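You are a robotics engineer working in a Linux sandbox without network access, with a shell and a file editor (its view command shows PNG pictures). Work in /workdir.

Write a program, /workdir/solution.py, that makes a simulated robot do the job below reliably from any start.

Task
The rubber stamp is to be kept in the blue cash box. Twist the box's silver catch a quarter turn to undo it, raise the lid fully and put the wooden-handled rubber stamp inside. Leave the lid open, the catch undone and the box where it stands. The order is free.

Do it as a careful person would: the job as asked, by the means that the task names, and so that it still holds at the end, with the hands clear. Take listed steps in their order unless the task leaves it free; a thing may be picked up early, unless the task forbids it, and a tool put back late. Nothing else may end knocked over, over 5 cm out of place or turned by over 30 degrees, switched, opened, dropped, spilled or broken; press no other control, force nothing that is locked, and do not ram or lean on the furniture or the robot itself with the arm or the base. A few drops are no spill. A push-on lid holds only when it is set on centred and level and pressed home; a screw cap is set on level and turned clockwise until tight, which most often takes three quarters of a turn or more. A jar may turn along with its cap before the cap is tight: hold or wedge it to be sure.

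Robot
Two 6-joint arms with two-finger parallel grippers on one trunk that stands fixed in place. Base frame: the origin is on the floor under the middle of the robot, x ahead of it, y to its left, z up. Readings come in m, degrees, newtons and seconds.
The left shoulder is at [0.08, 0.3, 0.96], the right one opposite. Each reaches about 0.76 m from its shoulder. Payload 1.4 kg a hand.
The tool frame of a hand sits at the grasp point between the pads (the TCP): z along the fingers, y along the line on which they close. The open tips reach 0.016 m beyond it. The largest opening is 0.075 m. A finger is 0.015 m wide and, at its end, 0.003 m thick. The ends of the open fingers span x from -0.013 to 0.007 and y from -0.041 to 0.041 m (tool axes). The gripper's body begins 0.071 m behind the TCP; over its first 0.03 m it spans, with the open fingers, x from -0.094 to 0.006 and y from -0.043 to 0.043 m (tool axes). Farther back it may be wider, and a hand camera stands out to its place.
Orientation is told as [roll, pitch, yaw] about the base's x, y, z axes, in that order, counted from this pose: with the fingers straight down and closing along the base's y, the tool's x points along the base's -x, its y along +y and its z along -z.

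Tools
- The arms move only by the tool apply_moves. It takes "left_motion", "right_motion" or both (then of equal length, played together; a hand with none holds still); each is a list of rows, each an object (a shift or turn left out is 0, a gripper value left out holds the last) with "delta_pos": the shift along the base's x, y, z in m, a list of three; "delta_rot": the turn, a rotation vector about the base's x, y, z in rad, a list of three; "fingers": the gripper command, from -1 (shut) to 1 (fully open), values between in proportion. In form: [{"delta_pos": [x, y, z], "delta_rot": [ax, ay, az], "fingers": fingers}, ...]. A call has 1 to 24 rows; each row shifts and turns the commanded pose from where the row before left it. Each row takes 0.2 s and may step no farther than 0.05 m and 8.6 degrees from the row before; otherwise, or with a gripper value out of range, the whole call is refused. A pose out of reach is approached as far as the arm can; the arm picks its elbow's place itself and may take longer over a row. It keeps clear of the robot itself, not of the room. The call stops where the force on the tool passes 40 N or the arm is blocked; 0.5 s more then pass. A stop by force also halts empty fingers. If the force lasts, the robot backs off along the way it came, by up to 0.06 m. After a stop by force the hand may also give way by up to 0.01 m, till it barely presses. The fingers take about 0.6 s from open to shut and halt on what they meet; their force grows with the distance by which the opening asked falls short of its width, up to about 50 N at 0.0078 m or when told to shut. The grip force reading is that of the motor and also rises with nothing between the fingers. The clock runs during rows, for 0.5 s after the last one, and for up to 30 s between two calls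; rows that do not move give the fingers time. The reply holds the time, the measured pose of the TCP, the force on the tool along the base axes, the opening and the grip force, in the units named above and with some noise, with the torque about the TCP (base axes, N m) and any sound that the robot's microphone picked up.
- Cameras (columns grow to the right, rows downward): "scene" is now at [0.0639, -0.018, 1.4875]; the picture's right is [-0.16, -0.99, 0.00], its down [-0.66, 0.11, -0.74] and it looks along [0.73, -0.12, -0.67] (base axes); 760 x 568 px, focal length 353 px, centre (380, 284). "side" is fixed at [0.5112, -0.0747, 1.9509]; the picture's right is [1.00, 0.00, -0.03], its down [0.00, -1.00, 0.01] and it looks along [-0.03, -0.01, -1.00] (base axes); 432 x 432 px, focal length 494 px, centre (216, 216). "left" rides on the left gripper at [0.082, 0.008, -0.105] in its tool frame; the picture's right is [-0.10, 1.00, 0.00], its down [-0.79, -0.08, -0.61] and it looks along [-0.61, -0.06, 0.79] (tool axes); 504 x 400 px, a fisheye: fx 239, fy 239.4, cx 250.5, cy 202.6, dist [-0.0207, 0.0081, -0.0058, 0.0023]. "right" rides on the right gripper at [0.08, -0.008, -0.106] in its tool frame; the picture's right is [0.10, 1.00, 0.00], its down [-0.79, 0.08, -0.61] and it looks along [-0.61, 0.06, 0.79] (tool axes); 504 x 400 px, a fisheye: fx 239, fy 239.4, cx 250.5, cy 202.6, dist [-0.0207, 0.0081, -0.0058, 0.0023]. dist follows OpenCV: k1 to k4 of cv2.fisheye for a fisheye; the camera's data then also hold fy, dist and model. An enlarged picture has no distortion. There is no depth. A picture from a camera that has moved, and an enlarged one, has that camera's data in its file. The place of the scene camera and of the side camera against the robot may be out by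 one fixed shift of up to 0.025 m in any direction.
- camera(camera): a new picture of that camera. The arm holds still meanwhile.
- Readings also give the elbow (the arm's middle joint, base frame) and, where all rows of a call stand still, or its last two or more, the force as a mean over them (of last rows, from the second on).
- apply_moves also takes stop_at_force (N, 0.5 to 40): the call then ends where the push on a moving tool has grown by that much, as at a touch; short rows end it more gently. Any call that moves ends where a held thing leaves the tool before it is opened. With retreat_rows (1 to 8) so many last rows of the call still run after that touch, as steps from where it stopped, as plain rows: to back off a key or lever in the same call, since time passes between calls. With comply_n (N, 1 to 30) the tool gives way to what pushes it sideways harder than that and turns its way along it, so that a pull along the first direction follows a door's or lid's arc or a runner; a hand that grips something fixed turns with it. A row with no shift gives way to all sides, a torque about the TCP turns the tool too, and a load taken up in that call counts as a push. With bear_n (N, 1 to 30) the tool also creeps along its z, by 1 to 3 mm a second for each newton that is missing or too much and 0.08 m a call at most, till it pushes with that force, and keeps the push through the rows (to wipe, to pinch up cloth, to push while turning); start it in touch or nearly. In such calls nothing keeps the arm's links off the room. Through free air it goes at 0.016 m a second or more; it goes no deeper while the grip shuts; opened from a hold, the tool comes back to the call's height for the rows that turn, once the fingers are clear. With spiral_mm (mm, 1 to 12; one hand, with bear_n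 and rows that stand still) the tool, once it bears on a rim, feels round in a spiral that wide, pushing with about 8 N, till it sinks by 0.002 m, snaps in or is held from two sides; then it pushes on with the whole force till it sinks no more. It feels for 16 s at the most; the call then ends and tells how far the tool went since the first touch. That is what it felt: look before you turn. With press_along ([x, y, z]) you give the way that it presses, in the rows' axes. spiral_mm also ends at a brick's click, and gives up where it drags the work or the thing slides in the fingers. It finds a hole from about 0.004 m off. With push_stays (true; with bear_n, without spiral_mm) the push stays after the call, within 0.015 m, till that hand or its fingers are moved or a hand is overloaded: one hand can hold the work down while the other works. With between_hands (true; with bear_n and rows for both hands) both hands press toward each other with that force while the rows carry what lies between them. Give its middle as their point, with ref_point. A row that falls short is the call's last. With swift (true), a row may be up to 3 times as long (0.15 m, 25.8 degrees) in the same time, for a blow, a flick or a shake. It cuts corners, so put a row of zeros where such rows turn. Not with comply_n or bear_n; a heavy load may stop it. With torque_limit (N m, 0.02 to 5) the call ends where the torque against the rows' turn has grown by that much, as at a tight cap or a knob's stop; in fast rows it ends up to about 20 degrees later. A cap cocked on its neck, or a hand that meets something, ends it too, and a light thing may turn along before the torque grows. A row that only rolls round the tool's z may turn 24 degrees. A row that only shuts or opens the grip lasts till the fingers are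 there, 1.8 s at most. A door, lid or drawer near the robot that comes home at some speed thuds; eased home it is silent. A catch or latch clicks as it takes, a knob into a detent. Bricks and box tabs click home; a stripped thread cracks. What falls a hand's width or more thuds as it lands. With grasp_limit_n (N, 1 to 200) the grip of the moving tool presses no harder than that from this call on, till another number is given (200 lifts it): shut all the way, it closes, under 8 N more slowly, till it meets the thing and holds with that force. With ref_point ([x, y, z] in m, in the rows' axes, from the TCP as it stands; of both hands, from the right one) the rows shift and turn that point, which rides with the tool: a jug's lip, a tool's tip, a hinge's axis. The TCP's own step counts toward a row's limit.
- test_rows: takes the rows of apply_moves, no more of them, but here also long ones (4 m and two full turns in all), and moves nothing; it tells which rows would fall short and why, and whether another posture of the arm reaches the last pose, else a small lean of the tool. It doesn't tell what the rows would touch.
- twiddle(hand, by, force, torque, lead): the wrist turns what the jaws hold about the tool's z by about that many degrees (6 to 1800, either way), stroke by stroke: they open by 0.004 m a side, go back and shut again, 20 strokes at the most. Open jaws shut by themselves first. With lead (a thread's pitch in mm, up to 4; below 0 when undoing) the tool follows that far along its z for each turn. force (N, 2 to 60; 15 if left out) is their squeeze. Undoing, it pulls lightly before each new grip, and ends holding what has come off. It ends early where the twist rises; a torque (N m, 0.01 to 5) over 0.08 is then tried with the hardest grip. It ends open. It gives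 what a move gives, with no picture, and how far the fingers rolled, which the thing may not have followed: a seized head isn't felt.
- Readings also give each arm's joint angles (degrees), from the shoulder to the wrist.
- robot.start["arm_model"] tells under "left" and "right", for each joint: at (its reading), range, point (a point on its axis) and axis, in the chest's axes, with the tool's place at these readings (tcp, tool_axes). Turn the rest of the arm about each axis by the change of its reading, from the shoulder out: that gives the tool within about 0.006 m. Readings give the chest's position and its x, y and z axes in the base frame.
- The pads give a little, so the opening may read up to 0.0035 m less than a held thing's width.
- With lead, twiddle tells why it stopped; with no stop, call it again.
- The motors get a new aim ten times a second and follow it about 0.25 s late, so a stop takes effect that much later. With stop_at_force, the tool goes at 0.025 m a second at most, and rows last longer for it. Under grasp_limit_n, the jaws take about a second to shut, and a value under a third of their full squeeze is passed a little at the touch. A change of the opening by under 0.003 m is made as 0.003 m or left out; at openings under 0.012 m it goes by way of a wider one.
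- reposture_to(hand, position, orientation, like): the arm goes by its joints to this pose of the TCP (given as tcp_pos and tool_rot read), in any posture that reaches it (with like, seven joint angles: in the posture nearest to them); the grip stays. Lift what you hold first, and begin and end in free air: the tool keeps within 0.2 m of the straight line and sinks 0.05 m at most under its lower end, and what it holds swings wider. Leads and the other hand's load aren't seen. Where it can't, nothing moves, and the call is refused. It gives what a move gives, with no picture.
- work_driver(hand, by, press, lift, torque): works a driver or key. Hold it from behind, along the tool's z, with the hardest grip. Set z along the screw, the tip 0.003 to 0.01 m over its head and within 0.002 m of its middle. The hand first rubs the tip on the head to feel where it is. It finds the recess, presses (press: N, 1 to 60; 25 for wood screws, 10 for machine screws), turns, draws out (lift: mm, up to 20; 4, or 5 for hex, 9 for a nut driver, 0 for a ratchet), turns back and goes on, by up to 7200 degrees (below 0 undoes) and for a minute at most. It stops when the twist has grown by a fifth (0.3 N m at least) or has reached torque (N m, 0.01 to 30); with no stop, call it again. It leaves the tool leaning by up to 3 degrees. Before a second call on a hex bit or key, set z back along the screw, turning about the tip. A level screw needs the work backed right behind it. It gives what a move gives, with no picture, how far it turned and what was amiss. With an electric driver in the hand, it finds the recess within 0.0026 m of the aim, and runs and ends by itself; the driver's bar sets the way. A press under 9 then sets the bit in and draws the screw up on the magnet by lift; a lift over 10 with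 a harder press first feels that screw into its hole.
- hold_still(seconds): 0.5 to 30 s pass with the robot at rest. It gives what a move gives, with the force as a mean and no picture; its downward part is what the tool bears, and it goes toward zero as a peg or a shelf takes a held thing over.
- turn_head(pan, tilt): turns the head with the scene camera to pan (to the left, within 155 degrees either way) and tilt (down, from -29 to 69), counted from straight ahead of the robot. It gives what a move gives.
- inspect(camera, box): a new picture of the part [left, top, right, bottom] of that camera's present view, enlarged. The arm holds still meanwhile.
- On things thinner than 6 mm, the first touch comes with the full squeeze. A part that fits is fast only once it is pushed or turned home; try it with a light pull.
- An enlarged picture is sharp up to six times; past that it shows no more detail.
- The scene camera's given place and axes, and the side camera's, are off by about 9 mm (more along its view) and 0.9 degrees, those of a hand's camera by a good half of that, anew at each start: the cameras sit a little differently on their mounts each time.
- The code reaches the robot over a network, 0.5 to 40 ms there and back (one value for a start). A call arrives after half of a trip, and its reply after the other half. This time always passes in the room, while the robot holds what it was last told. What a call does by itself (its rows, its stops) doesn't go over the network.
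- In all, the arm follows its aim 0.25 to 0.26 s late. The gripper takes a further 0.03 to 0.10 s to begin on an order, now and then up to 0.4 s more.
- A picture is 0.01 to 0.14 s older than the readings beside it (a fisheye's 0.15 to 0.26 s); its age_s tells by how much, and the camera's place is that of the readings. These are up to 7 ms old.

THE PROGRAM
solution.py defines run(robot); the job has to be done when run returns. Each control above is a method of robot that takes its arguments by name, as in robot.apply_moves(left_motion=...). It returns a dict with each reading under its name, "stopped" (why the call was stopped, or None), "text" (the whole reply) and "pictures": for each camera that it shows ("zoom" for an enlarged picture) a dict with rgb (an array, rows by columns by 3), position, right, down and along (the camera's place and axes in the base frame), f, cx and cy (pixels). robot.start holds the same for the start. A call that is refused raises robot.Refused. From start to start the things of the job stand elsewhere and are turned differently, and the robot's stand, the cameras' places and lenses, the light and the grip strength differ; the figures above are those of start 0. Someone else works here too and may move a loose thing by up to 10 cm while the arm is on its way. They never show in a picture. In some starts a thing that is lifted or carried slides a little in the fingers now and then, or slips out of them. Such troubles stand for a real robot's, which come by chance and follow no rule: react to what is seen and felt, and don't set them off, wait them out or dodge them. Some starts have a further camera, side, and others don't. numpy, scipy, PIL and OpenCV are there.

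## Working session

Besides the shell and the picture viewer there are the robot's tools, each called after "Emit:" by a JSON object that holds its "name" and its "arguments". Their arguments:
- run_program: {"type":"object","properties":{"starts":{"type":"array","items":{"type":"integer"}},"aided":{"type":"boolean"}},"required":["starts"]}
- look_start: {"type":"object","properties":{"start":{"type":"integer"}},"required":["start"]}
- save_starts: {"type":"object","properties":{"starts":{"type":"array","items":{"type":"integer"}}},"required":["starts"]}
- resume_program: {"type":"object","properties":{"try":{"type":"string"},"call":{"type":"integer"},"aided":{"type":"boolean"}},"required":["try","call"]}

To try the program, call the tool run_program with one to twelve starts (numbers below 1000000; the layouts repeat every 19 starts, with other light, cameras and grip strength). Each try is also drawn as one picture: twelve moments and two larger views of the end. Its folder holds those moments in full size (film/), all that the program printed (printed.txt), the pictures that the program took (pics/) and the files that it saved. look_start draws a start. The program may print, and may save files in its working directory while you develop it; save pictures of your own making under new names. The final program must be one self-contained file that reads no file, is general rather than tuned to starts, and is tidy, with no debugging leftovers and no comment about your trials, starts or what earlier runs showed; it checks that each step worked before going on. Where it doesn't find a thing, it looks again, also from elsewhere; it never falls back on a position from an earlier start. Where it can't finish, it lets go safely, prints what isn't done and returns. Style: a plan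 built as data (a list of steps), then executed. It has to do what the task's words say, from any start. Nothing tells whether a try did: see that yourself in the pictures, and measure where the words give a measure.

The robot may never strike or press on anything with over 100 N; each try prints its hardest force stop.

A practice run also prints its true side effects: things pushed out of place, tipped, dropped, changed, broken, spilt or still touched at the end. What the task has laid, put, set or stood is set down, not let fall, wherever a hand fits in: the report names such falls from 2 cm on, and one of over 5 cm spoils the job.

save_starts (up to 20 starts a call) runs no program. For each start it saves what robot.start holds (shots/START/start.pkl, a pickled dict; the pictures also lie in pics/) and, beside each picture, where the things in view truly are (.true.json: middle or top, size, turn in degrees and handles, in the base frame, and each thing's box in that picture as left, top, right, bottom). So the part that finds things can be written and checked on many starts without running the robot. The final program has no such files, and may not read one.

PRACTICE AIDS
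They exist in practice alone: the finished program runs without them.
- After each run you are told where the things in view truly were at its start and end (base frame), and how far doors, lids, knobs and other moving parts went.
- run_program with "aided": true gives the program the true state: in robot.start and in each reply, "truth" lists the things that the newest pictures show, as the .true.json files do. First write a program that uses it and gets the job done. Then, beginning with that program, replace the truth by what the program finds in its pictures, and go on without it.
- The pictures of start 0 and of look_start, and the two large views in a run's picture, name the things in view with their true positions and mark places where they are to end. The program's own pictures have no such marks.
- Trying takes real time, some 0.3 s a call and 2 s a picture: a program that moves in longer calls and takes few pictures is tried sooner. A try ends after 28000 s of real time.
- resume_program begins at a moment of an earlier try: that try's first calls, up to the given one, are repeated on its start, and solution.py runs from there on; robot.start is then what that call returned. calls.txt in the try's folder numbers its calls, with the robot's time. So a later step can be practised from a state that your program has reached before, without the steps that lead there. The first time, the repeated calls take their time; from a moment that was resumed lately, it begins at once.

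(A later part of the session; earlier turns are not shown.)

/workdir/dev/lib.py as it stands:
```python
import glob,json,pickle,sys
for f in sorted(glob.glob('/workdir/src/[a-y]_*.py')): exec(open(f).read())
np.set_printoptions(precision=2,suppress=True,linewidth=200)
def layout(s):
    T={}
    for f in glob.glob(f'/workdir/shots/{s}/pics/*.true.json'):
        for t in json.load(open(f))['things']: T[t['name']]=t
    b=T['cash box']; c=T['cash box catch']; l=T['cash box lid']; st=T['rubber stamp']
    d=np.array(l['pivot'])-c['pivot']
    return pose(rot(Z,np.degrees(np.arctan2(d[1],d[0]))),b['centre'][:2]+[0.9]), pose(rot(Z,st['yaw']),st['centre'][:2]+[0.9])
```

```bash
cd /workdir; sed -n 341,670p src/f_job.py; cat src/g_run.py; cat dev/trace.py; cat dev/res.sh; cat dev/ed.py
```

```text
            self.shift_box(self.nearest_place(plan_lid, start=self.box), 0.025)
        plan = plan_lid(self.box, self.around())
        if plan.score < 0:
            raise Trouble('the lid is out of reach')
        arm = self.take_arm(plan.hand)
        arm.grip(plan.opening)
        self.survey_box(arm, ik(arm.hand, plan.path(self.box, 0, OFF_THE_TAB)))
        self.go(arm, ik(arm.hand, plan.path(self.box, 0, 1.4 * OFF_THE_TAB)))
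        self.see_box(arm)
        try:
            arm.creep(plan.path(self.box, 0, 0.7 * OFF_THE_TAB), 3)
            self.see_box(arm)
            for share in (0.3, 0):
                arm.creep(plan.path(self.box, 0, share * OFF_THE_TAB), 4)
            self.touch_box([0.004, 0.004, 1.5])
            arm.grip(0, 14)
            self.follow_lid(arm, plan)
        finally:
            arm.grip(plan.opening)
            back = -0.04 * arm.tool[:3, 2] * (self.lid > 45)
            arm.slide([pose(p=share * back) @ plan.path(self.box, self.lid, share * OFF_THE_TAB) for share in (0, 0.6, 1.2)])
            self.lid = LID_OPEN if self.lid > 80 else 0
        self.find_box()

    def follow_lid(self, arm, plan):
        box, thickness = self.box, plan.opening - 0.021
        angles = np.arange(0, LID_OPEN - 1, 4.)
        angles = angles[np.cumprod(joint_room(ik(arm.hand, plan.path(box, angles))) > 0) > 0]
        for stretch in np.array_split(angles, 4):
            if not thickness - 0.0055 < arm.opening < plan.opening - 0.006:
                raise Trouble('the tab is not between the fingers')
            lifts = box[:3, :3] @ rot(Y, stretch) @ Z * (2.5 * np.cos(np.radians(stretch + 12)))[:, None]
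            arm.slide(plan.path(box, stretch), lifts, plan.pad)
            self.lid = stretch[-1]

    def lid_is_up(self):
        return self.lid == LID_OPEN

    # ------------------------------------------------------------ seeing the stamp

    def over_box(self, points, cuboid=TRAY):
        return np.all(np.abs(apply(inv(self.box), points)[..., :2]) < cuboid[1, :2], -1)

    def ground(self, point):
        """The height of what a thing at this point would rest on."""
        return TABLE_Z + self.over_box(point) * (FLOOR_OF_TRAY if self.lid else SHUT_BOX[1, 2])

    @property
    def knob(self):
        return apply(self.stamp, KNOB)

    def stamp_finder(self, view, camera, point):
        view.hide_before(apply(inv(camera), point), [(inv(camera) @ frame, part) for frame, part in hollow_box(self.box, self.lid)])
        return StampFinder(view, np.linalg.norm(point - camera[:3, 3]))

    @staticmethod
    def fit_rests(finder, camera, point, span):
        """The best of the ways the stamp can rest near a point of the ground, as a score and a pose."""
        fits = []
        for rest in RESTS:
            def place(P):
                return stand(point[0] + P[..., 0], point[1] + P[..., 1], P[..., 2], point[2]) @ rest

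            upright = rest is RESTS[0]
            P, score = finder.fit(lambda P: inv(camera) @ place(P), np.array([span, span, 90 if upright else 180]))
            fits.append((score - 0.06 * (not upright), place(P)))
        return max(fits, key=lambda fit: fit[0])

    def stamp_guesses(self, view, camera, reach):
        """Up to three likely poses of the stamp in a wide picture."""
        finder, guesses = StampFinder(view, reach), []
        for ray in view.rays(finder.hints()) @ camera[:3, :3].T:
            for level in (self.ground(self.box[:3, 3]), TABLE_Z):
                point = camera[:3, 3] + ray * (level + 0.028 - camera[2, 3]) / min(ray[2], -0.05) - 0.028 * Z
                if len(guesses) < 8 and self.ground(point) == level and 0.45 < point[0] < 0.88 and abs(point[1]) < 0.55:
                    guesses.append(self.fit_rests(finder, camera, point, 0.04))
        return [stamp for score, stamp in sorted(guesses, key=lambda guess: -guess[0])[:3] if score > 0.2]

    def refit_stamp(self, view, camera, guess):
        middle = apply(guess, 0.03 * Z)
        return self.fit_rests(self.stamp_finder(view, camera, middle), camera, np.r_[middle[:2], self.ground(middle)], 0.045)

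    def look_with_hand(self, hand, points):
        arm = self.take_arm(hand)
        arm.grip(FULL_OPENING)
        near = nearest_angles(hand, pose(tool_axes(bearing(hand, points.mean(0)), 30, 0), points.mean(0) + [-0.1, 0, 0.15]))
        self.go(arm, viewpoint(arm, near, points, self.obstacles(arm), self.clear_sight(points)))
        return arm

    def confirm_stamp(self, guess):
        """Takes a close look with a hand at where the stamp seems to be."""
        middle = apply(guess, 0.03 * Z)
        arm = self.look_with_hand('left' if middle[1] > self.box[1, 3] else 'right', apply(guess, STAMP_POINTS))
        camera = arm.camera(self.belief.mean)
        view = arm.view(arm.lens.frame(apply(inv(camera), middle + AROUND_STAMP), 0.7))
        score, stamp = self.refit_stamp(view, camera, guess)
        self.stamp = stamp if score > STAMP_MATCH else None
        return self.stamp is not None

    def find_stamp(self):
        """Looks from the head, and then with each hand into the box and around it."""
        self.stamp = None
        for _ in self.head_turns():
            guesses = self.stamp_guesses(self.head_view(WORKTOP), self.head_camera(), 0.8)
            score, stamp = 0, None
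            for guess in guesses:
                fit = self.refit_stamp(self.head_view(apply(guess, 0.03 * Z) + AROUND_STAMP), self.head_camera(), guess)
                score, stamp = fit if fit[0] > score else (score, stamp)
                if score > STAMP_MATCH and stamp[2, 2] > 0.9 and not self.misled:
                    self.stamp = stamp
                    return
            if score > 0.3 and self.confirm_stamp(stamp):
                return
        floor = surface(block(-50, 50, -90, 90, 30, 31), 0.05)
        for shift, hand in itertools.product((0 * X, 0.19 * X, -0.2 * Y, 0.2 * Y), ('right', 'left')):
            points = apply(self.box, floor) + shift
            arm = self.look_with_hand(hand, points)
            view, camera = arm.view(), arm.camera(self.belief.mean)
            if any(map(self.confirm_stamp, self.stamp_guesses(view, camera, np.linalg.norm(points.mean(0) - camera[:3, 3]))[:2])):
                return
        raise Trouble('the stamp is not to be seen')

    def clear_sight(self, points, reach=0.22):
        walls = hollow_box(self.box, self.lid)
        return lambda eyes: 2 * in_sight(eyes, points, walls).mean(1) - 4 * np.abs(np.linalg.norm(eyes - points.mean(0), axis=1) - reach)

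    def fit_stamp(self, arm, stamp, shift, turn, swing=0):
        """The stamp's pose in the hand's camera, close to a guess; it may have swung about the line of the pads."""
        camera = arm.camera(self.belief.mean)
        finder = self.stamp_finder(arm.view(), camera, apply(stamp, KNOB))
        M = inv(camera) @ stamp
        knob = apply(M, KNOB)
        side = unit(np.cross(knob, Y))
        axes = np.array([side, np.cross(unit(knob), side), unit(knob)])

        def place(P):
            R = rot(arm.eye[:3, 1], P[..., 6]) @ rot(camera[2, :3], P[..., 3]) @ rot(camera[0, :3], P[..., 4]) @ rot(camera[1, :3], P[..., 5])
            return pose(p=P[..., :3] @ axes) @ turn_about(knob, R) @ M

        P, score = finder.fit(place, np.r_[shift, shift, 0.6 * shift, turn, 5, 5, swing], 2500)
        return place(P) if score > STAMP_MATCH else None

    def see_stamp(self, arm, shift):
        """Fixes the resting stamp's place against the hand, and the hand's height with it."""
        M = self.fit_stamp(arm, self.stamp, shift, 25)
        if M is None:
            self.stamp, self.misled = None, True
            raise Trouble('the stamp is not where it was seen')
        self.belief.see_at(lambda mean: arm.camera(mean) @ M @ pose(p=KNOB), self.knob, [0.03, 0.03, MM])
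        seen = arm.camera(self.belief.mean) @ M
        turned = turn_about(self.knob, rot(Z, yaw_of(seen @ inv(self.stamp))))
        self.stamp = pose(p=apply(seen, KNOB) - self.knob) @ turned @ self.stamp

    def survey_stamp(self, arm, near):
        points = apply(self.stamp, STAMP_POINTS)
        self.go(arm, viewpoint(arm, near, points, self.obstacles(arm), self.clear_sight(points)))
        self.see_stamp(arm, 0.035)

    # ------------------------------------------------------------ moving the stamp

    def has_stamp(self, arm):
        return 0.011 < arm.opening < 0.037

    def check_grip(self, swing=12):
        """Makes sure that the stamp is still held, and sees how."""
        arm = self.holder
        if not self.has_stamp(arm):
            raise Trouble('the stamp is not between the fingers')
        M = self.fit_stamp(arm, arm.tool @ self.held, 0.012, 12, swing)
        if M is not None:
            self.held = inv(arm.eye) @ M

    def pick_stamp(self, plan):
        arm, planned = self.take_arm(plan.hand), self.knob
        arm.grip(plan.opening)
        self.survey_stamp(arm, ik(arm.hand, backed_off(plan.path(self.knob))))
        if np.linalg.norm(self.knob - planned) > 0.025:
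            raise Trouble('the stamp is not where it was seen')
        self.go(arm, ik(arm.hand, backed_off(plan.path(self.knob))), TABLE)
        arm.creep(backed_off(plan.path(self.knob)), 2, 2 * MM)
        self.see_stamp(arm, 0.014)
        tool, upright = plan.path(self.knob), self.stamp[2, 2] > 0.9
        tool = tool @ pose(p=(plan.score > 10) * 0.004 * Z)
        arm.creep(pose(p=-0.012 * tool[:3, 2] + 0.003 * Z) @ tool, 2, 2 * MM)
        arm.creep(tool, 5, 1.5 * MM)
        arm.grip(0, 25)
        self.holder, self.held, self.taken_at, self.stamp = arm, inv(arm.tool) @ self.stamp, arm.tool, None
        if not self.has_stamp(arm):
            raise Trouble('the fingers have missed the stamp')
        lifts = [pose(p=0.008 * Z - 0.003 * tool[:3, 2]) @ tool, backed_off(tool)] if upright else [pose(p=0.07 * Z) @ tool]
        arm.slide(lifts)
        self.check_grip(12 if upright else 100)

    def lowered(self, tool):
        """The tool's pose, moved up or down till the stamp that it holds just rests."""
        points = apply(tool @ self.held, STAMP_POINTS)
        return pose(p=(self.ground(points.mean(0)) - points[:, 2].min()) * Z) @ tool

    def set_stamp_down(self, place, height):
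        """Carries the stamp to a height over the tool pose that place gives, lowers it and lets go."""
        arm = self.holder
        goal = ik(arm.hand, pose(p=height * Z) @ self.lowered(place()))
        arm.travel(route(arm.hand, arm.q, goal, arm.opening, self.obstacles(arm, room=TABLE), apply(self.held, STAMP_POINTS)))
        if self.over_box(arm.tool[:3, 3]):
            view = arm.view()
            view.hide(apply(arm.eye @ self.held, STAMP_POINTS), 8)
            self.see_box(arm, view)
        arm.creep(pose(p=height * Z) @ self.lowered(place()), 2, 3 * MM)
        self.check_grip()
        tool = self.lowered(place())
        arm.slide([pose(p=h * Z) @ tool for h in np.linspace(height, 0.012, 3)[1:]])
        arm.creep(pose(p=0.005 * Z) @ tool, 2, 2 * MM)
        arm.slide([pose(p=-0.006 * Z) @ tool], pace=0.6)
        self.stamp = tool @ self.held
        arm.grip(STAMP_OPENING)
        self.holder = None
        arm.slide([tool, backed_off(tool)])
        self.stamp = self.nearest_rest(self.stamp)
        self.survey_stamp(arm, arm.q)

    def nearest_rest(self, stamp):
        """The resting pose with the knob in the same place that is most like a given pose."""
        yaws = np.arange(0, 360, 3.)
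        rests = np.concatenate([stand(0, 0, yaws) @ rest for rest in RESTS] + [stand(0, 0, yaws) @ rest @ stand(0, 0, 180) for rest in RESTS])
        rest, knob = rests[np.argmax(np.sum(rests[:, :3, :3] * stamp[:3, :3], (1, 2)))], apply(stamp, KNOB)
        return pose(p=np.r_[(knob - apply(rest, KNOB))[:2], self.ground(knob)]) @ rest

    def best_pick(self, box, lid):
        return best_of(plan_pick(hand, self.stamp, TABLE + box_parts(box, lid)) for hand in SHOULDER)

    def drops(self, box, lean=None, hands=SHOULDER):
        height = self.knob[2] - self.ground(self.knob)
        plans = [plan_drop(hand, box, height, TABLE, lean) for hand in hands]
        return [plan for plan in plans if plan.score > COMFORTABLE]

    def relay_stamp(self, swept=()):
        """Moves the stamp to a bare spot from which a hand can best take it into the box, clear of the swept balls."""
        self.shift_box(self.nearest_place(lambda box, _: self.best_pick(box, self.lid), start=self.box), 0.025)
        pick = self.best_pick(self.box, self.lid)
        if pick.score < -2:
            raise Trouble('the stamp is out of reach')
        self.park()
        spots, free = bare_table(self.head_view(WORKTOP), self.head_camera())
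        knobs = spots + (self.knob[2] - self.ground(self.knob)) * Z
        usable = (free > 0.038) & (np.linalg.norm(knobs - self.knob, axis=1) > 0.04)
        usable &= nearest(spots[:, None] + 0.03 * Z, box_parts(self.box, 0) + box_parts(self.home, 0)) > 50
        for centres, radii in swept:
            usable &= np.all(np.linalg.norm(spots[:, None] + 0.04 * Z - centres, axis=2) - radii > 0.07, 1)
        chosen = np.random.default_rng(0).permutation(np.flatnonzero(usable))[:400]
        if not len(chosen):
            raise Trouble('there is no free spot for the stamp')
        knobs, free, later = knobs[chosen], free[chosen], TABLE + box_parts(self.home, LID_OPEN)
        give, yaws = reach_knobs(pick.hand, knobs, pick.pad, TABLE + box_parts(self.box, self.lid))
        merits = [np.minimum(reach_knobs(pick.hand, knobs, (38, 0), later)[0], 14) - 10]
        for drop in self.drops(self.home):
            onward = np.linalg.norm(knobs - drop.path(self.home)[:3, 3], axis=1)
            merits.append(np.minimum(reach_knobs(drop.hand, knobs, drop.pad, later)[0], 14) - 10 * onward)
        far = np.linalg.norm(knobs - self.knob, axis=1) * (10 + abs(pick.pad[1]))
        best = np.argmax(np.max(merits, 0) + 3 * np.minimum(give - 8, 0) + 100 * np.minimum(free, 0.07) - far)
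        if give[best] < FEASIBLE:
            raise Trouble('there is no free spot for the stamp')
        self.pick_stamp(pick)
        self.set_stamp_down(lambda: tool_at(tool_axes(yaws[best], *pick.pad), KNOB_PAD, knobs[best]), 0.02)

    def clear_the_way(self):
        """Moves the stamp first if it is in the way of the work on the box, or awkward to take once the lid is up."""
        if self.stamp is None:
            self.find_stamp()
        place = self.catch_place(stamp=False)
        turned = not self.box_is_at(place)

        def work(around):
            return [plan_catch(place, around), plan_lid(place, around)] + (plan_swivel(self.home, place, 0, around) if turned else [])

        freely, later = work(ROOM), self.best_pick(self.home, LID_OPEN)
        in_the_way = any(plan.score < min(free.score - 1.5, COMFORTABLE) for plan, free in zip(work(self.around()), freely))
        in_the_way |= turned and not slides_both_ways(self.home, place, self.around())
        if in_the_way or later.score < 10 or abs(later.pad[1]) > 15:
            freely += plan_swivel(place, self.home, 0, ROOM) if turned else []
            swept = [arm_balls(plan.hand, q, plan.opening, 5) for plan in freely for q in ik(plan.hand, plan.tools)]
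            self.relay_stamp(swept + [(self.home[None, :3, 3], 0.14)] * turned)
        self.way_is_clear = True

    def put_stamp_inside(self):
        """Takes the stamp into the box with one hand if it can, else to a spot from which it can."""
        if self.stamp is None:
            self.find_stamp()
        if self.stamp_is_inside():
            return
        around, pick = TABLE + box_parts(self.box, self.lid), self.best_pick(self.box, self.lid)
        ways = [(plan_pick(drop.hand, self.stamp, around, drop.pad), drop) for drop in self.drops(self.box)]
        ways += [(pick, drop) for drop in self.drops(self.box, pick.pad, [pick.hand]) if abs(pick.pad[1]) < 30]
        ways = [way for way in ways if way[0].score > COMFORTABLE]
        if not ways:
            return self.relay_stamp()
        pick, drop = max(ways, key=lambda way: min(way[0].score, way[1].score))
        arm = self.take_arm(pick.hand)
        arm.grip(pick.opening)
        self.survey_box(arm, ik(arm.hand, pose(p=OVER_THE_RIM * Z) @ drop.path(self.box)))
        self.pick_stamp(pick)
        self.set_stamp_down(lambda: drop.path(self.box), OVER_THE_RIM)

    def stamp_is_inside(self):
        if self.stamp is None or self.lid == 0:
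            return False
        return self.over_box(apply(self.stamp, STAMP_POINTS), TRAY + 0.004).all()

    # ------------------------------------------------------------ after trouble

    def let_go(self):
        """Sets down what a hand may still hold, and draws both arms back."""
        arm = self.holder
        if arm is not None and self.has_stamp(arm):
            self.set_stamp_down(lambda: self.taken_at, 0.02)
        elif arm is not None:
            self.holder = None
            arm.grip(STAMP_OPENING)
        self.park()

    def recover(self):
        self.let_go()
        if self.box_found:
            self.find_box()


# ---------------------------------------------------------------- the plan

Step = namedtuple('Step', 'name act done tries needs')


def build_plan():
    """Each step has a check of its own, and is tried till that passes, once the checks that it needs have passed."""
    box_found, stamp_found = (lambda job: job.box_found), (lambda job: job.stamp is not None)
    return [
        Step('raise the hands and check their cameras', Job.raise_hands, Job.hands_ready, 2, []),
        Step('find the cash box', Job.find_box, box_found, 2, []),
        Step('measure where it stands', Job.measure_box, lambda job: job.box_measured, 2, [box_found]),
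        Step('find the stamp', Job.find_stamp, stamp_found, 1, [box_found]),
        Step('clear the way', Job.clear_the_way, lambda job: job.way_is_clear, 4, [box_found, stamp_found]),
        Step('undo the catch', Job.undo_catch, Job.catch_is_undone, 6, [box_found]),
        Step('raise the lid', Job.raise_lid, Job.lid_is_up, 5, [Job.catch_is_undone]),
        Step('leave the box where it stood', Job.put_box_back, Job.box_is_back, 4, [box_found]),
        Step('put the stamp inside', Job.put_stamp_inside, Job.stamp_is_inside, 10, [Job.lid_is_up]),
    ]


def attempt(job, act):
    try:
        act(job)
        return True
    except (Trouble, job.robot.Refused) as trouble:
        print('Trouble:', trouble)
        return False


def run(robot):
    job, plan = Job(robot), build_plan()
    for _ in range(2):
        for step in plan:
            for _ in range(step.tries if all(need(job) for need in step.needs) else 0):
                if not step.done(job) and not attempt(job, step.act):
                    attempt(job, Job.recover)
        attempt(job, Job.recover)
        undone = [step.name for step in plan[5:] if not step.done(job)]
        if not undone:
            print('Done: the catch is undone, the lid is up and the stamp is in the box.')
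            return
    print('Not done:', '; '.join(undone))


# ---- development tracing
import builtins, time, pickle, traceback
np.set_printoptions(precision=1,suppress=True,linewidth=200,floatmode='fixed')
_f=open("log.txt","w"); TR={}; LAST={}; DEPTH=[0]; JOB=[]
def print(*a,**k):
    if a and a[0]=='Trouble:': LAST['tr']=LAST.get('tr',0)+1; return
    builtins.print(' '*DEPTH[0]+'#%d'%LAST.get('n',0),*a,file=_f,flush=True,**k)
class Abort(BaseException): pass
T0=time.time(); MAXTR=4
class Spy:
    def __init__(s,r): s.r=r; s.start=r.start; s.Refused=r.Refused; s.note(r.start); LAST['n']=0
    def note(s,r):
        TR.update({t['name']:t for t in r.get('truth',[])})
        for l in r.get('text','').split('\n'):
            if any(w in l for w in ('sound','heard','microphone','out of reach')) and r is not s.start: print('TEXT',l[:150])
    def __getattr__(s,n):
        def f(**k):
            if time.time()-T0>DOG_SECONDS-200 or LAST.get('tr',0)>MAXTR: raise Abort()
            LAST['n']+=1; r=getattr(s.r,n)(**k); s.note(r)
            if r.get('stopped'): print('STOPPED',r['stopped'][:70])
            return r
        return f
def tbox():
    b=TR['cash box']; d=np.array(TR['cash box lid']['pivot'])-TR['cash box catch']['pivot']
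    return stand(*b['centre'][:2],np.degrees(np.arctan2(d[1],d[0])),0.9)
def tstate():
    if 'cash box catch' not in TR or 'cash box' not in TR: return ''
    st=TR.get('rubber stamp',{})
    return 'T[c%.0f l%.0f box %s %.0f st %s t%s]'%(TR['cash box catch']['now'],TR['cash box lid']['now'],TR['cash box']['centre'][:2],TR['cash box']['yaw'],st.get('centre'),st.get('tilt'))
def wrap(cls,name,info=None):
    f=getattr(cls,name)
    def g(s,*a,**k):
        t=time.time(); DEPTH[0]+=1
        try: r=f(s,*a,**k)
        except Trouble as e:
            DEPTH[0]-=1
            if not getattr(e,'told',0): print(name,'!',e); e.told=1
            raise
        DEPTH[0]-=1; txt=info(s,r,*a) if info else tstate()
        if txt or not info: print(name,txt,'%.0fs'%(time.time()-t) if time.time()-t>8 else '')
        return r
    setattr(cls,name,g)
for n in ('recover','find_box'): wrap(Job,n,lambda s,r:'')
for n in ('swivel','undo_catch','raise_lid','follow_lid','relay_stamp','clear_the_way','put_stamp_inside'): wrap(Job,n)
wrap(Job,'pick_stamp',lambda s,r,p:'%s score %.1f lean %s op %.1f %s'%(p.hand,p.score,p.pad,s.holder.opening*1e3,tstate()))
wrap(Job,'spot_box',lambda s,r:'%s %s %.1f lid %.0f'%(r,s.box[:2,3]*1e3,yaw_of(s.box),s.lid))
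wrap(Job,'find_stamp',lambda s,r:'%s up %.1f'%(s.knob*1e3,s.stamp[2,2]))
wrap(Job,'see_catch',lambda s,r,*a:'%s %s'%(s.catch,tstate()))
wrap(Job,'see_stamp',lambda s,r,a,sh:'%.2f %s err %s'%(LAST['fit'],s.knob*1e3,a.error))
wrap(Job,'check_grip',lambda s,r,*a:'%.2f knob %s up %.2f op %.1f'%(LAST['fit'],apply(s.held,KNOB)*1e3,(s.holder.tool@s.held)[2,2],s.holder.opening*1e3))
wrap(Job,'nearest_place',lambda s,r,*a:'%.0f %s'%(yaw_of(inv(s.home)@r),(r-s.home)[:2,3]*1e3))
wrap(Job,'refit_stamp',lambda s,r,*a:'%.2f %s up %.1f'%(r[0],apply(r[1],KNOB)*1e3,r[1][2,2]))
_fit=StampFinder.fit
def fit(s,*a,**k):
    r=_fit(s,*a,**k); LAST['fit']=r[1]; return r
StampFinder.fit=fit
_fe=fit_edges
def fit_edges(*a):
    r=_fe(*a); LAST['share']=r[2]; return r
_sb=Job.see_box
def see_box(s,arm,view=None):
    before=apply(inv(s.box)@arm.tool,TIP_Z*Z); r=_sb(s,arm,view); after=apply(inv(s.box)@arm.tool,TIP_Z*Z)
    print('see_box',arm.hand[0],r,'%.2f'%LAST['share'],'tip',after*1e3,'moved',(after-before)*1e3); return r
Job.see_box=see_box
_cr=Arm.creep
def creep(s,tool,*a):
    _cr(s,tool,*a); e=(s.tool-tool)[:3,3]*1e3
    if np.linalg.norm(e)>3: print('creep off',e,'q3 %.0f'%s.q[2])
Arm.creep=creep
_run=run
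def run(robot):
    try: _run(Spy(robot))
    except Abort: print('ABORT')
    except Exception: print(traceback.format_exc()); raise
    print('END',tstate(),'%.0fs cpu %.0fs'%(time.time()-T0,time.process_time()))
_sl=Arm.slide
def slide(s,tools,forces=None,pad=TIP_Z*Z,pace=1.5):
    _sl(s,tools,forces,pad,pace)
    if forces is not None and JOB:
        B=inv(JOB[0].box); print('press',apply(B@tools[-1],pad)*1e3,'off',(apply(B@s.tool,pad)-apply(B@tools[-1],pad))*1e3,'c%.0f l%.0f'%(TR['cash box catch']['now'],TR['cash box lid']['now']) if 'cash box catch' in TR else '', TR.get('cash box',{}).get('centre',[0,0])[:2])
Arm.slide=slide
_ji=Job.__init__
def ji(s,r): _ji(s,r); JOB.append(s)
Job.__init__=ji
wrap(Job,'measure_box',lambda s,r:'%s %.1f'%(s.box[:2,3]*1e3,yaw_of(s.box)))
wrap(Job,'tell_front',lambda s,r,*a:'%.1f yaw %.0f'%(s.front_votes,yaw_of(s.box)))
_gr=Arm.grip
def grip(s,o,n=200):
    _gr(s,o,n)
    if n!=200: print('grip %.1f'%(s.opening*1e3))
Arm.grip=grip
_dr=drive
def drive(paths,pace=6.5):
    _dr(paths,pace)
    if len(paths)==2 and pace<2 and 'cash box' in TR:
        print('both',*[apply(inv(tbox())@a.tool,TIP_Z*Z)*1e3 for a in paths],TR['cash box']['centre'][:2],TR['cash box']['yaw'])
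_ca=catch_angle; CA=[]
def catch_angle(v,M):
    CA.append((v.rgb.astype(np.uint8),v.focal,v.centre,v.hidden>0,M,TR.get('cash box catch',{}).get('now'))); pickle.dump(CA,open('ca.pkl','wb')); return _ca(v,M)
#!/bin/bash
cat /workdir/runs/$1/log.txt | sed 's/  */ /g; s/\[ /[/g' | cut -c1-${2:-170}
def sub(f,a,b):
    f='/workdir/src/'+f; s=open(f).read(); assert s.count(a)==1,(f,s.count(a),a); open(f,'w').write(s.replace(a,b))
def cut(f,a,z,b):
    """replace from the start of a up to (not including) z"""
    f='/workdir/src/'+f; s=open(f).read(); assert s.count(a)==1,(f,s.count(a),a); i=s.index(a); j=s.index(z,i+1) if z else len(s); open(f,'w').write(s[:i]+b+s[j:])
```

```bash
cd /workdir; ./dev/res.sh 024_start42 150 | grep -v "see_box . True" | head -120
```

```text
 #16 tell_front 11.6 yaw -130 
 #16 spot_box True [706.4 85.7] -130.0 lid 0 
 #19 tell_front 14.3 yaw -130 
 #22 tell_front 30.7 yaw -130 
#23 measure_box [712.5 84.6] -130.4 
 #25 refit_stamp 0.73 [589.3 -132.5 963.0] up 1.0 
#25 find_stamp [589.3 -132.5 963.0] up 1.0 
 #25 nearest_place 20 [-12.3 -21.0] 48s
#25 clear_the_way T[c0 l-0 box [0.706, 0.102] -129 st [0.591, -0.117, 0.939] t0] 61s
 #25 nearest_place 20 [-12.3 -21.0] 32s
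 #43 both [-79.5 -64.0 33.5] [102.9 -26.7 33.5] [0.706, 0.102] -129.0
 #44 STOPPED stopped in row 22 (right hand): the arm was blocked (hand on something
 #45 both [-80.3 -73.0 32.9] [105.2 -28.2 23.5] [0.697, 0.085] -121.0
 #46 both [-107.6 -72.4 34.5] [123.1 -32.4 33.5] [0.697, 0.085] -121.0
 #46 swivel ! stopped in row 22 (right hand): the arm was blocked (hand on something outside); the commanded pose is now the measured one
 #51 spot_box True [707.8 57.5] -123.1 lid 0 
 #51 nearest_place 60 [0.0 0.0] 70s
 #58 see_box l False 0.26 tip [-122.6 -96.3 46.4] moved [-0.0 0.0 -0.1]
 #65 see_box r False 0.60 tip [121.9 -47.8 38.8] moved [-0.1 -0.0 0.1]
 #69 both [-77.6 -65.8 34.1] [108.0 -29.0 35.5] [0.697, 0.085] -121.0
 #70 STOPPED stopped in row 23 (right hand): the arm was blocked (hand on something
 #71 both [-77.1 -78.3 36.3] [110.2 -17.8 29.7] [0.695, 0.084] -116.0
 #72 both [-93.3 -84.6 34.7] [129.8 -16.6 34.7] [0.695, 0.084] -116.0
 #72 swivel ! stopped in row 23 (right hand): the arm was blocked (hand on something outside); the commanded pose is now the measured one
 #77 spot_box True [706.6 55.5] -118.3 lid 0 
 #82 see_catch 5.0 T[c0 l-0 box [0.695, 0.084] -116 st [0.591, -0.117, 0.939] t0] 9s
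 #89 creep off [1.7 2.5 8.4] q3 40
 #91 see_box l False 0.00 tip [-112.7 16.1 99.9] moved [-0.0 -0.0 0.1]
 #95 creep off [1.7 2.0 13.4] q3 41
 #96 press [-110.0 -0.9 42.2] off [-2.8 4.0 16.8] c17 l-0 [0.695, 0.084]
 #97 STOPPED stopped in row 2 (left hand): the arm was blocked (hand on something o
#98 undo_catch ! stopped in row 2 (left hand): the arm was blocked (hand on something outside); the commanded pose is now the measured one
 #102 spot_box True [707.3 54.1] -118.1 lid 0 
 #107 see_catch 90.0 T[c90 l-0 box [0.695, 0.083] -116 st [0.591, -0.117, 0.939] t0] 
#107 undo_catch T[c90 l-0 box [0.695, 0.083] -116 st [0.591, -0.117, 0.939] t0] 11s
 #126 both [-72.7 -65.1 38.4] [108.5 -77.0 32.2] [0.695, 0.083] -116.0
 #127 both [-75.1 -54.6 36.4] [103.2 -88.5 32.5] [0.709, 0.109] -127.0
 #128 both [-80.6 -58.2 35.4] [106.3 -80.3 32.1] [0.709, 0.109] -127.0
 #129 both [-106.4 -56.4 36.1] [132.5 -83.0 27.0] [0.709, 0.109] -127.0
 #132 spot_box True [721.8 77.6] -129.9 lid 0 
 #132 swivel T[c90 l-0 box [0.709, 0.109] -127 st [0.591, -0.117, 0.939] t0] 51s
 #150 grip 9.9
 #151 press [-75.0 -76.6 134.8] off [3.0 -0.8 4.0] c90 l26 [0.709, 0.109]
 #152 press [-18.6 -76.6 201.5] off [6.4 -0.3 -0.5] c90 l52 [0.708, 0.105]
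 #153 press [50.1 -76.6 231.8] off [5.0 3.0 -0.4] c90 l75 [0.707, 0.104]
 #154 press [125.2 -76.6 231.5] off [6.6 1.7 1.6] c90 l100 [0.703, 0.104]
 #154 follow_lid T[c90 l100 box [0.703, 0.104] -124 st [0.591, -0.117, 0.939] t0] 20s
 #155 TEXT left hand out of reach, approached as far as the arm can: row 1 (row 1: the arm can't take that pose from this posture; short by 0.0 m and 
 #158 spot_box True [714.5 69.9] -126.9 lid 105 
#158 raise_lid T[c90 l105 box [0.703, 0.104] -125 st [0.591, -0.117, 0.939] t0] 107s
 #158 nearest_place 5 [-2.2 -5.0] 
 #163 see_stamp 0.71 [586.6 -146.9 963.0] err [-3.7 2.6 -2.3 5.7 0.4 -1.8] 
 #168 see_stamp 0.77 [591.6 -145.9 962.7] err [-3.7 2.4 -2.3 5.7 0.3 -1.8] 
 #170 creep off [-0.1 -0.1 -5.6] q3 86
 #172 grip 30.2
 #175 check_grip 0.70 knob [5.8 0.3 2.2] up 1.00 op 30.2 
 #175 pick_stamp right score 14.0 lean [40.0 0.0] op 30.2 T[c90 l105 box [0.703, 0.104] -125 st [0.554, -0.129, 0.969] t2] 25s
 #178 creep off [-0.5 -0.8 -4.0] q3 90
 #180 check_grip 0.72 knob [12.7 0.9 13.1] up 1.00 op 25.2 
 #188 see_stamp 0.80 [528.1 -70.5 963.4] err [-3.7 2.4 -2.0 5.8 0.3 -1.8] 
 #188 relay_stamp T[c90 l105 box [0.703, 0.104] -125 st [0.527, -0.045, 0.939] t0] 51s
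#188 put_stamp_inside T[c90 l105 box [0.703, 0.104] -125 st [0.527, -0.045, 0.939] t0] 52s
 #195 TEXT left hand out of reach, approached as far as the arm can: row 2 (row 2: the arm can't take that pose from this posture; short by 0.009 m an
 #195 pick_stamp ! a pose was out of reach
 #198 spot_box True [715.1 68.6] -126.9 lid 105 
 #206 see_stamp 0.70 [525.3 -71.0 963.5] err [-3.4 -0.3 -0.0 -3.9 1.8 0.0] 
 #210 see_stamp 0.76 [526.0 -65.9 963.5] err [-3.4 -0.2 -0.0 -3.8 1.8 0.0] 
 #217 grip 30.2
 #220 check_grip 0.58 knob [-7.3 0.0 7.4] up 0.99 op 30.2 
 #220 pick_stamp left score 13.9 lean [35.0 0.0] op 30.2 T[c90 l105 box [0.703, 0.104] -125 st [0.503, -0.025, 0.977] t0] 26s
 #228 check_grip 0.65 knob [-8.3 -1.7 14.6] up 1.00 op 30.2 
 #237 see_stamp 0.85 [659.2 82.5 966.0] err [-3.1 0.2 0.0 -4.6 1.3 0.7] 
#237 put_stamp_inside T[c90 l105 box [0.703, 0.104] -125 st [0.644, 0.112, 0.943] t0] 65s
 #239 spot_box True [715.6 67.8] -127.0 lid 105 
#239 Done: the catch is undone, the lid is up and the stamp is in the box.
#239 END T[c90 l105 box [0.703, 0.104] -125 st [0.644, 0.112, 0.943] t0] 625s cpu 176s
```

```bash
cd /workdir; ls runs/024_start42 | head -20; grep -nE "^ ?(43|44|45|69|70|96|97) " runs/024_start42/calls.txt | cut -c1-700; head -c 600 runs/024_start42/calls.txt; cat dev/rp.py | head -50
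```

```text
ca.pkl
calls.txt
film
film.png
log.txt
pics
printed.txt
solution.py
43:43 77.1 s apply_moves
44:44 82.7 s apply_moves
45:45 83.8 s apply_moves
69:69 151.1 s apply_moves
70:70 156.7 s apply_moves
96:96 194.1 s apply_moves
97:97 195.6 s apply_moves
1 1.4 s apply_moves
2 2.1 s apply_moves
3 4.3 s apply_moves
4 5.3 s hold_still
5 5.3 s inspect
6 6.1 s apply_moves
7 8.2 s apply_moves
8 9.3 s hold_still
9 9.3 s inspect
10 10.9 s apply_moves
11 11.6 s reposture_to
12 12.3 s reposture_to
13 13.5 s turn_head
14 13.5 s camera
15 13.6 s inspect
16 13.8 s inspect
17 14.7 s apply_moves
18 15.8 s hold_still
19 15.8 s camera
20 17.0 s apply_moves
21 18.0 s hold_still
22 18.0 s camera
23 19.3 s apply_moves
24 19.3 s inspect
25 21.0 s inspect
26 52.1 s apply_moves
27 55.8 s apply_moves
28 56.8 s hold_still
29 56.8 s camera
30 59.6 s apply_moves
31 60.7from lib import *
def load(run,name):
    d=json.load(open(f'/workdir/runs/{run}/pics/{name}.json')); d['rgb']=cv2.imread(f'/workdir/runs/{run}/pics/{name}.png')[...,::-1]
    return d
def overlay(im,view,M,lid,col):
    E=box_edges(M,lid); p,t,f,o=placed_edges(M,E); k=(f.min(0)<0)&(p[:,2]>0.01)
    for q,out in zip(view.project(p[k]),f.max(0)[k]>-.02): cv2.circle(im,tuple(np.clip(q,-999,999).round().astype(int).tolist()),1 if out else 0,col,-1)
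class Fake:
    def __init__(s,run,n): s.run=run; s.start=dict(pickle.load(open(f'/workdir/shots/{n%19}/start.pkl','rb'))); s.pic=None
    def camera(s,camera): return {'pictures':{camera:s.pic}}
    def inspect(s,camera,box): return {'pictures':{'zoom':s.pic}}
def setup(run,n):
    r=Fake(run,n); job=Job(r)
    for h,z in (('left','004_zoom'),('right','008_zoom')):
        a=job.arms[h]; a.nominal=a.eye; a.lens=View(load(run,'000_'+h)); r.pic=load(run,z); a.calibrate(); assert a.calibrated
    return r,job
def show(r,arm,name,opening):
    r.pic=load(r.run,name); T=View(r.pic).pose@arm.nominal; arm.read_q=ik(arm.hand,T); arm.opening=opening
```

```bash
cd /workdir; ls runs/024_start42/film runs/024_start42/pics | head -90 | tr '\n' ' '; cat runs/024_start42/printed.txt | head; cat dev/lib.py; cat dev/s1.py
```

```text
runs/024_start42/film: 00_0s.png 01_14s.png 02_60s.png 03_83s.png 04_126s.png 05_157s.png 06_178s.png 07_214s.png 08_257s.png 09_306s.png 10_361s.png 11_418s.png  runs/024_start42/pics: 000_left.json 000_left.png 000_right.json 000_right.png 000_scene.json 000_scene.png 000_side.json 000_side.png 006_zoom.json 006_zoom.png 010_zoom.json 010_zoom.png 016_scene.json 016_scene.png 017_zoom.json 017_zoom.png 018_zoom.json 018_zoom.png 021_left.json 021_left.png 024_right.json 024_right.png 027_zoom.json 027_zoom.png 028_zoom.json 028_zoom.png 033_left.json 033_left.png 037_left.json 037_left.png 042_right.json 042_right.png 045_right.json 045_right.png 061_zoom.json 061_zoom.png 066_left.json 066_left.png 070_left.json 070_left.png 074_right.json 074_right.png 078_right.json 078_right.png 092_zoom.json 092_zoom.png 097_left.json 097_left.png 098_zoom.json 098_zoom.png 101_left.json 101_left.png 108_left.json 108_left.png 120_zoom.json 120_zoom.png 125_left.json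 125_left.png 126_zoom.json 126_zoom.png 130_left.json 130_left.png 134_left.json 134_left.png 138_right.json 138_right.png 141_right.json 141_right.png 154_zoom.json 154_zoom.png 158_left.json 158_left.png 162_left.json 162_left.png 167_left.json import glob,json,pickle,sys
for f in sorted(glob.glob('/workdir/src/[a-y]_*.py')): exec(open(f).read())
np.set_printoptions(precision=2,suppress=True,linewidth=200)
def layout(s):
    T={}
    for f in glob.glob(f'/workdir/shots/{s}/pics/*.true.json'):
        for t in json.load(open(f))['things']: T[t['name']]=t
    b=T['cash box']; c=T['cash box catch']; l=T['cash box lid']; st=T['rubber stamp']
    d=np.array(l['pivot'])-c['pivot']
    return pose(rot(Z,np.degrees(np.arctan2(d[1],d[0]))),b['centre'][:2]+[0.9]), pose(rot(Z,st['yaw']),st['centre'][:2]+[0.9])
from lib import *
from multiprocessing import Pool
def f(a):
    L,turn,py,dx=a; B,S=layout(L)
    P=B@pose(p=dx*X)@turn_about(py*Y,rot(Z,turn)); around=ROOM+[(S,STAMP_BLOCK),(S,STAMP_HANDLE)]
    if L==4: p=plan_catch(P,around); r='%s %.1f'%(p.hand,p.score)
    else: p=plan_pick('right',S,TABLE+box_parts(P,0)); r='%.1f %s q3 %.0f'%(p.score,p.pad.round(),ik('right',p.path(apply(S,KNOB)))[2])
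    if (turn or dx) and p.score>5:
        for a_,b_ in ((B,P),(P,B)):
            s,pl=plan_swivel(a_,b_,0,around); F,t=drag_on(a_,b_)
            r+=' | %.1f y %s rub %.1f'%(s,[(q.pad[0,:2]*1e3).round().tolist() for q in pl],grasp_forces([q.pad for q in pl],F@a_[:3,:3],t)[1])
    return a,r
A=[(8,0,0,d) for d in (0,-.04,-.06,-.08,-.1,-.13)]+[(8,t,py,0) for t in (20,30,40) for py in (0,-.07)]+[(4,0,0,d) for d in (0,.04,.07)]+[(4,t,py,0) for t in (10,15,20,25) for py in (0,.07)]
with Pool(4) as p:
    for a,r in p.map(f,A): print(a,r)
```

```bash
cd /workdir; ./dev/res.sh 024_start40 140 | grep -v "see_box . True" | head -100;  ./dev/res.sh 024_start46 140 | grep -E "False|!|creep|swivel|STOP|TEXT|both|spot|END|nearest"
```

```text
 #16 tell_front 13.1 yaw 174 
 #16 spot_box True [591.8 67.5] 174.2 lid 0 
 #19 tell_front 33.5 yaw 174 
 #23 tell_front 48.4 yaw 174 
#24 measure_box [594.1 61.1] 174.2 9s
 #26 refit_stamp 0.65 [799.7 -101.6 963.0] up 1.0 
#26 find_stamp [799.7 -101.6 963.0] up 1.0 
 #26 nearest_place 50 [0.0 0.0] 32s
 #26 nearest_place 0 [0.0 0.0] 
 #31 see_stamp 0.78 [801.9 -100.2 963.0] err [0.8 0.1 -0.4 1.6 -2.6 -3.4] 
 #35 see_stamp 0.86 [800.9 -100.5 963.0] err [0.8 0.1 -0.4 1.6 -2.6 -3.4] 
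 #42 creep off [-0.1 0.1 4.5] q3 23
 #43 grip 33.4
 #46 check_grip 0.76 knob [1.1 0.2 12.6] up 0.99 op 33.4 
 #46 pick_stamp right score 4.9 lean [11.5 -51.2] op 33.4 T[c0 l-0 box [0.591, 0.061] 174 st [0.769, -0.12, 0.944] t3] 28s
 #52 check_grip 0.74 knob [0.8 1.1 13.4] up 1.00 op 32.9 
 #61 see_stamp 0.82 [560.3 -366.8 963.0] err [0.9 0.1 -0.5 1.5 -2.6 -3.4] 
 #61 relay_stamp T[c0 l-0 box [0.591, 0.061] 174 st [0.559, -0.363, 0.939] t0] 72s
#61 clear_the_way T[c0 l-0 box [0.591, 0.061] 174 st [0.559, -0.363, 0.939] t0] 126s
 #61 nearest_place 50 [0.0 0.0] 18s
 #81 both [57.9 -131.1 34.4] [-4.8 130.5 34.6] [0.591, 0.061] 174.0
 #82 both [75.4 -128.6 30.7] [-5.1 128.9 31.5] [0.6, 0.062] -175.0
 #83 both [74.3 -127.2 32.8] [-1.4 128.3 31.4] [0.601, 0.062] -161.0
 #84 both [78.0 -125.3 33.5] [-13.9 128.2 31.2] [0.596, 0.06] -152.0
 #85 both [82.3 -119.7 35.2] [-4.5 128.1 33.2] [0.597, 0.07] -138.0
 #86 both [79.6 -121.4 33.0] [-0.4 141.6 31.5] [0.597, 0.07] -138.0
 #87 both [79.8 -150.1 34.7] [-0.7 169.9 34.7] [0.597, 0.07] -138.0
 #90 spot_box True [603.6 69.5] -138.6 lid 0 
 #90 swivel T[c0 l-0 box [0.597, 0.07] -138 st [0.559, -0.363, 0.939] t0] 68s
 #95 see_catch 5.0 T[c0 l-0 box [0.597, 0.07] -138 st [0.559, -0.363, 0.939] t0] 
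 #102 creep off [-1.3 0.4 -2.9] q3 49
 #109 press [-110.0 -0.9 42.2] off [0.0 0.8 -2.4] c4 l-0 [0.597, 0.07]
 #110 press [-110.0 -0.9 42.2] off [-0.2 1.1 -3.5] c4 l-0 [0.597, 0.07]
 #111 press [-110.0 2.1 42.2] off [1.2 0.8 -4.4] c12 l-0 [0.597, 0.07]
 #112 press [-110.0 6.1 42.2] off [1.3 9.4 -13.5] c85 l-0 [0.597, 0.07]
 #113 press [-110.0 12.5 31.5] off [0.0 2.0 -4.3] c90 l-0 [0.597, 0.07]
 #118 see_catch 85.0 T[c90 l-0 box [0.597, 0.07] -138 st [0.559, -0.363, 0.939] t0] 
#118 undo_catch T[c90 l-0 box [0.597, 0.07] -138 st [0.559, -0.363, 0.939] t0] 128s
 #134 grip 7.5
 #135 press [-75.0 -75.3 134.8] off [2.7 0.5 3.2] c90 l25 [0.597, 0.07]
 #136 press [-18.6 -75.3 201.5] off [6.2 -0.1 2.1] c90 l53 [0.595, 0.069]
 #137 press [50.1 -75.3 231.8] off [5.0 1.0 1.6] c90 l76 [0.594, 0.069]
 #138 press [125.2 -75.3 231.5] off [6.0 3.0 1.7] c90 l102 [0.593, 0.069]
 #138 follow_lid T[c90 l102 box [0.593, 0.069] -137 st [0.559, -0.363, 0.939] t0] 23s
 #142 spot_box True [595.8 68.0] -136.5 lid 105 
#142 raise_lid T[c90 l105 box [0.593, 0.069] -137 st [0.559, -0.363, 0.939] t0] 57s
 #156 see_box r False 0.58 tip [64.8 162.1 41.7] moved [-0.3 0.4 0.2]
 #161 both [-35.0 -129.7 32.3] [65.0 133.7 34.0] [0.593, 0.069] -137.0
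 #162 both [-26.3 -128.1 33.9] [59.5 131.1 32.5] [0.597, 0.064] -150.0
 #163 both [-19.3 -127.1 34.0] [58.1 130.3 33.2] [0.6, 0.062] -165.0
 #164 both [-9.2 -126.3 35.5] [58.2 129.4 32.3] [0.603, 0.059] 179.0
 #165 both [-21.7 -125.1 34.8] [67.4 128.2 34.9] [0.604, 0.056] 171.0
 #166 both [-22.0 -133.2 35.6] [65.7 131.9 33.5] [0.604, 0.056] 171.0
 #167 both [-20.0 -163.5 36.3] [64.9 160.4 36.6] [0.604, 0.056] 171.0
 #170 spot_box True [604.9 51.8] 170.6 lid 105 
#170 swivel T[c90 l105 box [0.604, 0.056] 171 st [0.559, -0.363, 0.939] t0] 66s
 #178 see_stamp 0.75 [556.8 -375.2 963.1] err [0.1 0.6 -0.7 1.5 -2.2 -3.5] 
 #182 see_stamp 0.78 [558.7 -373.0 962.5] err [0.1 0.4 -0.8 1.4 -2.3 -3.7] 
 #185 grip 30.3
 #188 check_grip 0.77 knob [-1.6 0.0 5.3] up 1.00 op 30.1 
 #188 pick_stamp right score 14.0 lean [40.0 0.0] op 30.1 T[c90 l105 box [0.604, 0.056] 171 st [0.527, -0.359, 0.977] t1] 20s
 #194 creep off [-0.1 -0.6 7.1] q3 25
 #196 check_grip 0.93 knob [-2.5 -0.0 8.7] up 1.00 op 30.1 
 #199 creep off [0.2 -0.9 -7.2] q3 55
 #205 see_stamp 0.70 [598.9 -0.0 965.9] err [0.1 0.6 -1.2 0.9 -2.1 -3.9] 
#205 put_stamp_inside T[c90 l105 box [0.604, 0.056] 171 st [0.59, -0.001, 0.943] t0] 58s
 #207 spot_box True [606.9 54.9] 171.7 lid 105 
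#207 Done: the catch is undone, the lid is up and the stamp is in the box.
#207 END T[c90 l105 box [0.604, 0.056] 171 st [0.59, -0.001, 0.943] t0] 469s cpu 77s
 #16 spot_box True [545.4 -59.3] -88.2 lid 0 
 #26 nearest_place -0 [0.0 0.0] 
 #26 nearest_place 25 [-7.1 29.4] 18s
 #33 see_box l False 0.46 tip [-116.0 -97.7 39.0] moved [-0.0 0.1 -0.0]
 #44 both [-88.2 -101.5 35.1] [88.5 -2.2 33.1] [0.568, -0.049] -89.0
 #45 both [-89.0 -102.3 37.8] [82.8 -24.6 33.9] [0.575, -0.021] -71.0
 #46 both [-89.2 -103.2 37.9] [81.3 -21.5 34.8] [0.57, -0.003] -59.0
 #47 both [-90.0 -107.9 34.8] [95.4 -25.4 29.2] [0.57, -0.003] -59.0
 #48 both [-119.4 -107.7 32.1] [124.4 -27.6 35.1] [0.57, -0.003] -59.0
 #52 spot_box True [566.0 -1.1] -58.5 lid 0 
 #52 swivel T[c0 l-0 box [0.57, -0.003] -59 st [0.782, -0.091, 0.939] t0] 64s
 #60 see_box l False 0.38 tip [-120.0 -48.9 35.4] moved [0.0 0.0 0.0]
 #71 both [-96.0 -54.3 35.0] [85.9 -98.0 33.5] [0.57, -0.004] -59.0
 #72 both [-93.2 -58.6 35.9] [85.1 -123.4 29.6] [0.57, -0.009] -61.0
 #73 both [-95.8 -55.4 35.2] [88.8 -122.2 33.8] [0.57, -0.01] -61.0
 #74 both [-121.2 -61.8 32.5] [113.0 -123.0 35.2] [0.57, -0.01] -61.0
 #78 spot_box True [563.5 -6.8] -60.2 lid 0 
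 #78 swivel T[c0 l-0 box [0.57, -0.01] -61 st [0.782, -0.091, 0.939] t0] 49s
 #91 creep off [-3.1 -1.9 -0.2] q3 18
 #98 creep off [-1.1 -0.1 -5.3] q3 87
 #156 both [-96.9 46.1 33.3] [83.0 -1.3 35.9] [0.57, -0.01] -61.0
 #158 both [-92.7 40.3 29.2] [83.0 -9.9 34.0] [0.573, -0.029] -71.0
 #159 both [-89.2 39.5 31.1] [84.8 -13.7 35.3] [0.577, -0.052] -85.0
 #160 both [-96.4 44.0 31.3] [88.8 -14.9 32.4] [0.577, -0.052] -85.0
 #161 both [-122.2 44.9 29.9] [114.7 -17.9 33.7] [0.577, -0.052] -85.0
 #164 spot_box True [569.9 -49.8] -84.6 lid 0 
 #164 swivel T[c90 l-0 box [0.577, -0.052] -85 st [0.702, -0.251, 0.939] t0] 61s
 #193 spot_box True [566.3 -55.1] -82.3 lid 105 
 #213 both [-94.1 -54.9 32.7] [86.0 -101.4 35.6] [0.573, -0.056] -82.0
 #215 both [-92.1 -64.0 27.8] [85.1 -102.5 35.2] [0.572, -0.048] -89.0
 #216 both [-95.7 -58.0 30.7] [89.5 -104.2 35.8] [0.572, -0.048] -89.0
 #217 both [-119.8 -61.0 30.0] [119.9 -102.1 35.0] [0.572, -0.048] -89.0
 #221 spot_box True [565.2 -45.5] -88.9 lid 105 
#221 swivel T[c90 l105 box [0.572, -0.048] -89 st [0.702, -0.251, 0.939] t0] 65s
 #236 creep off [-2.4 -1.5 -7.0] q3 57
 #261 spot_box True [566.2 -44.9] -88.8 lid 105 
#261 END T[c90 l105 box [0.572, -0.048] -89 st [0.556, -0.05, 0.943] t0] 546s cpu 62s
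```

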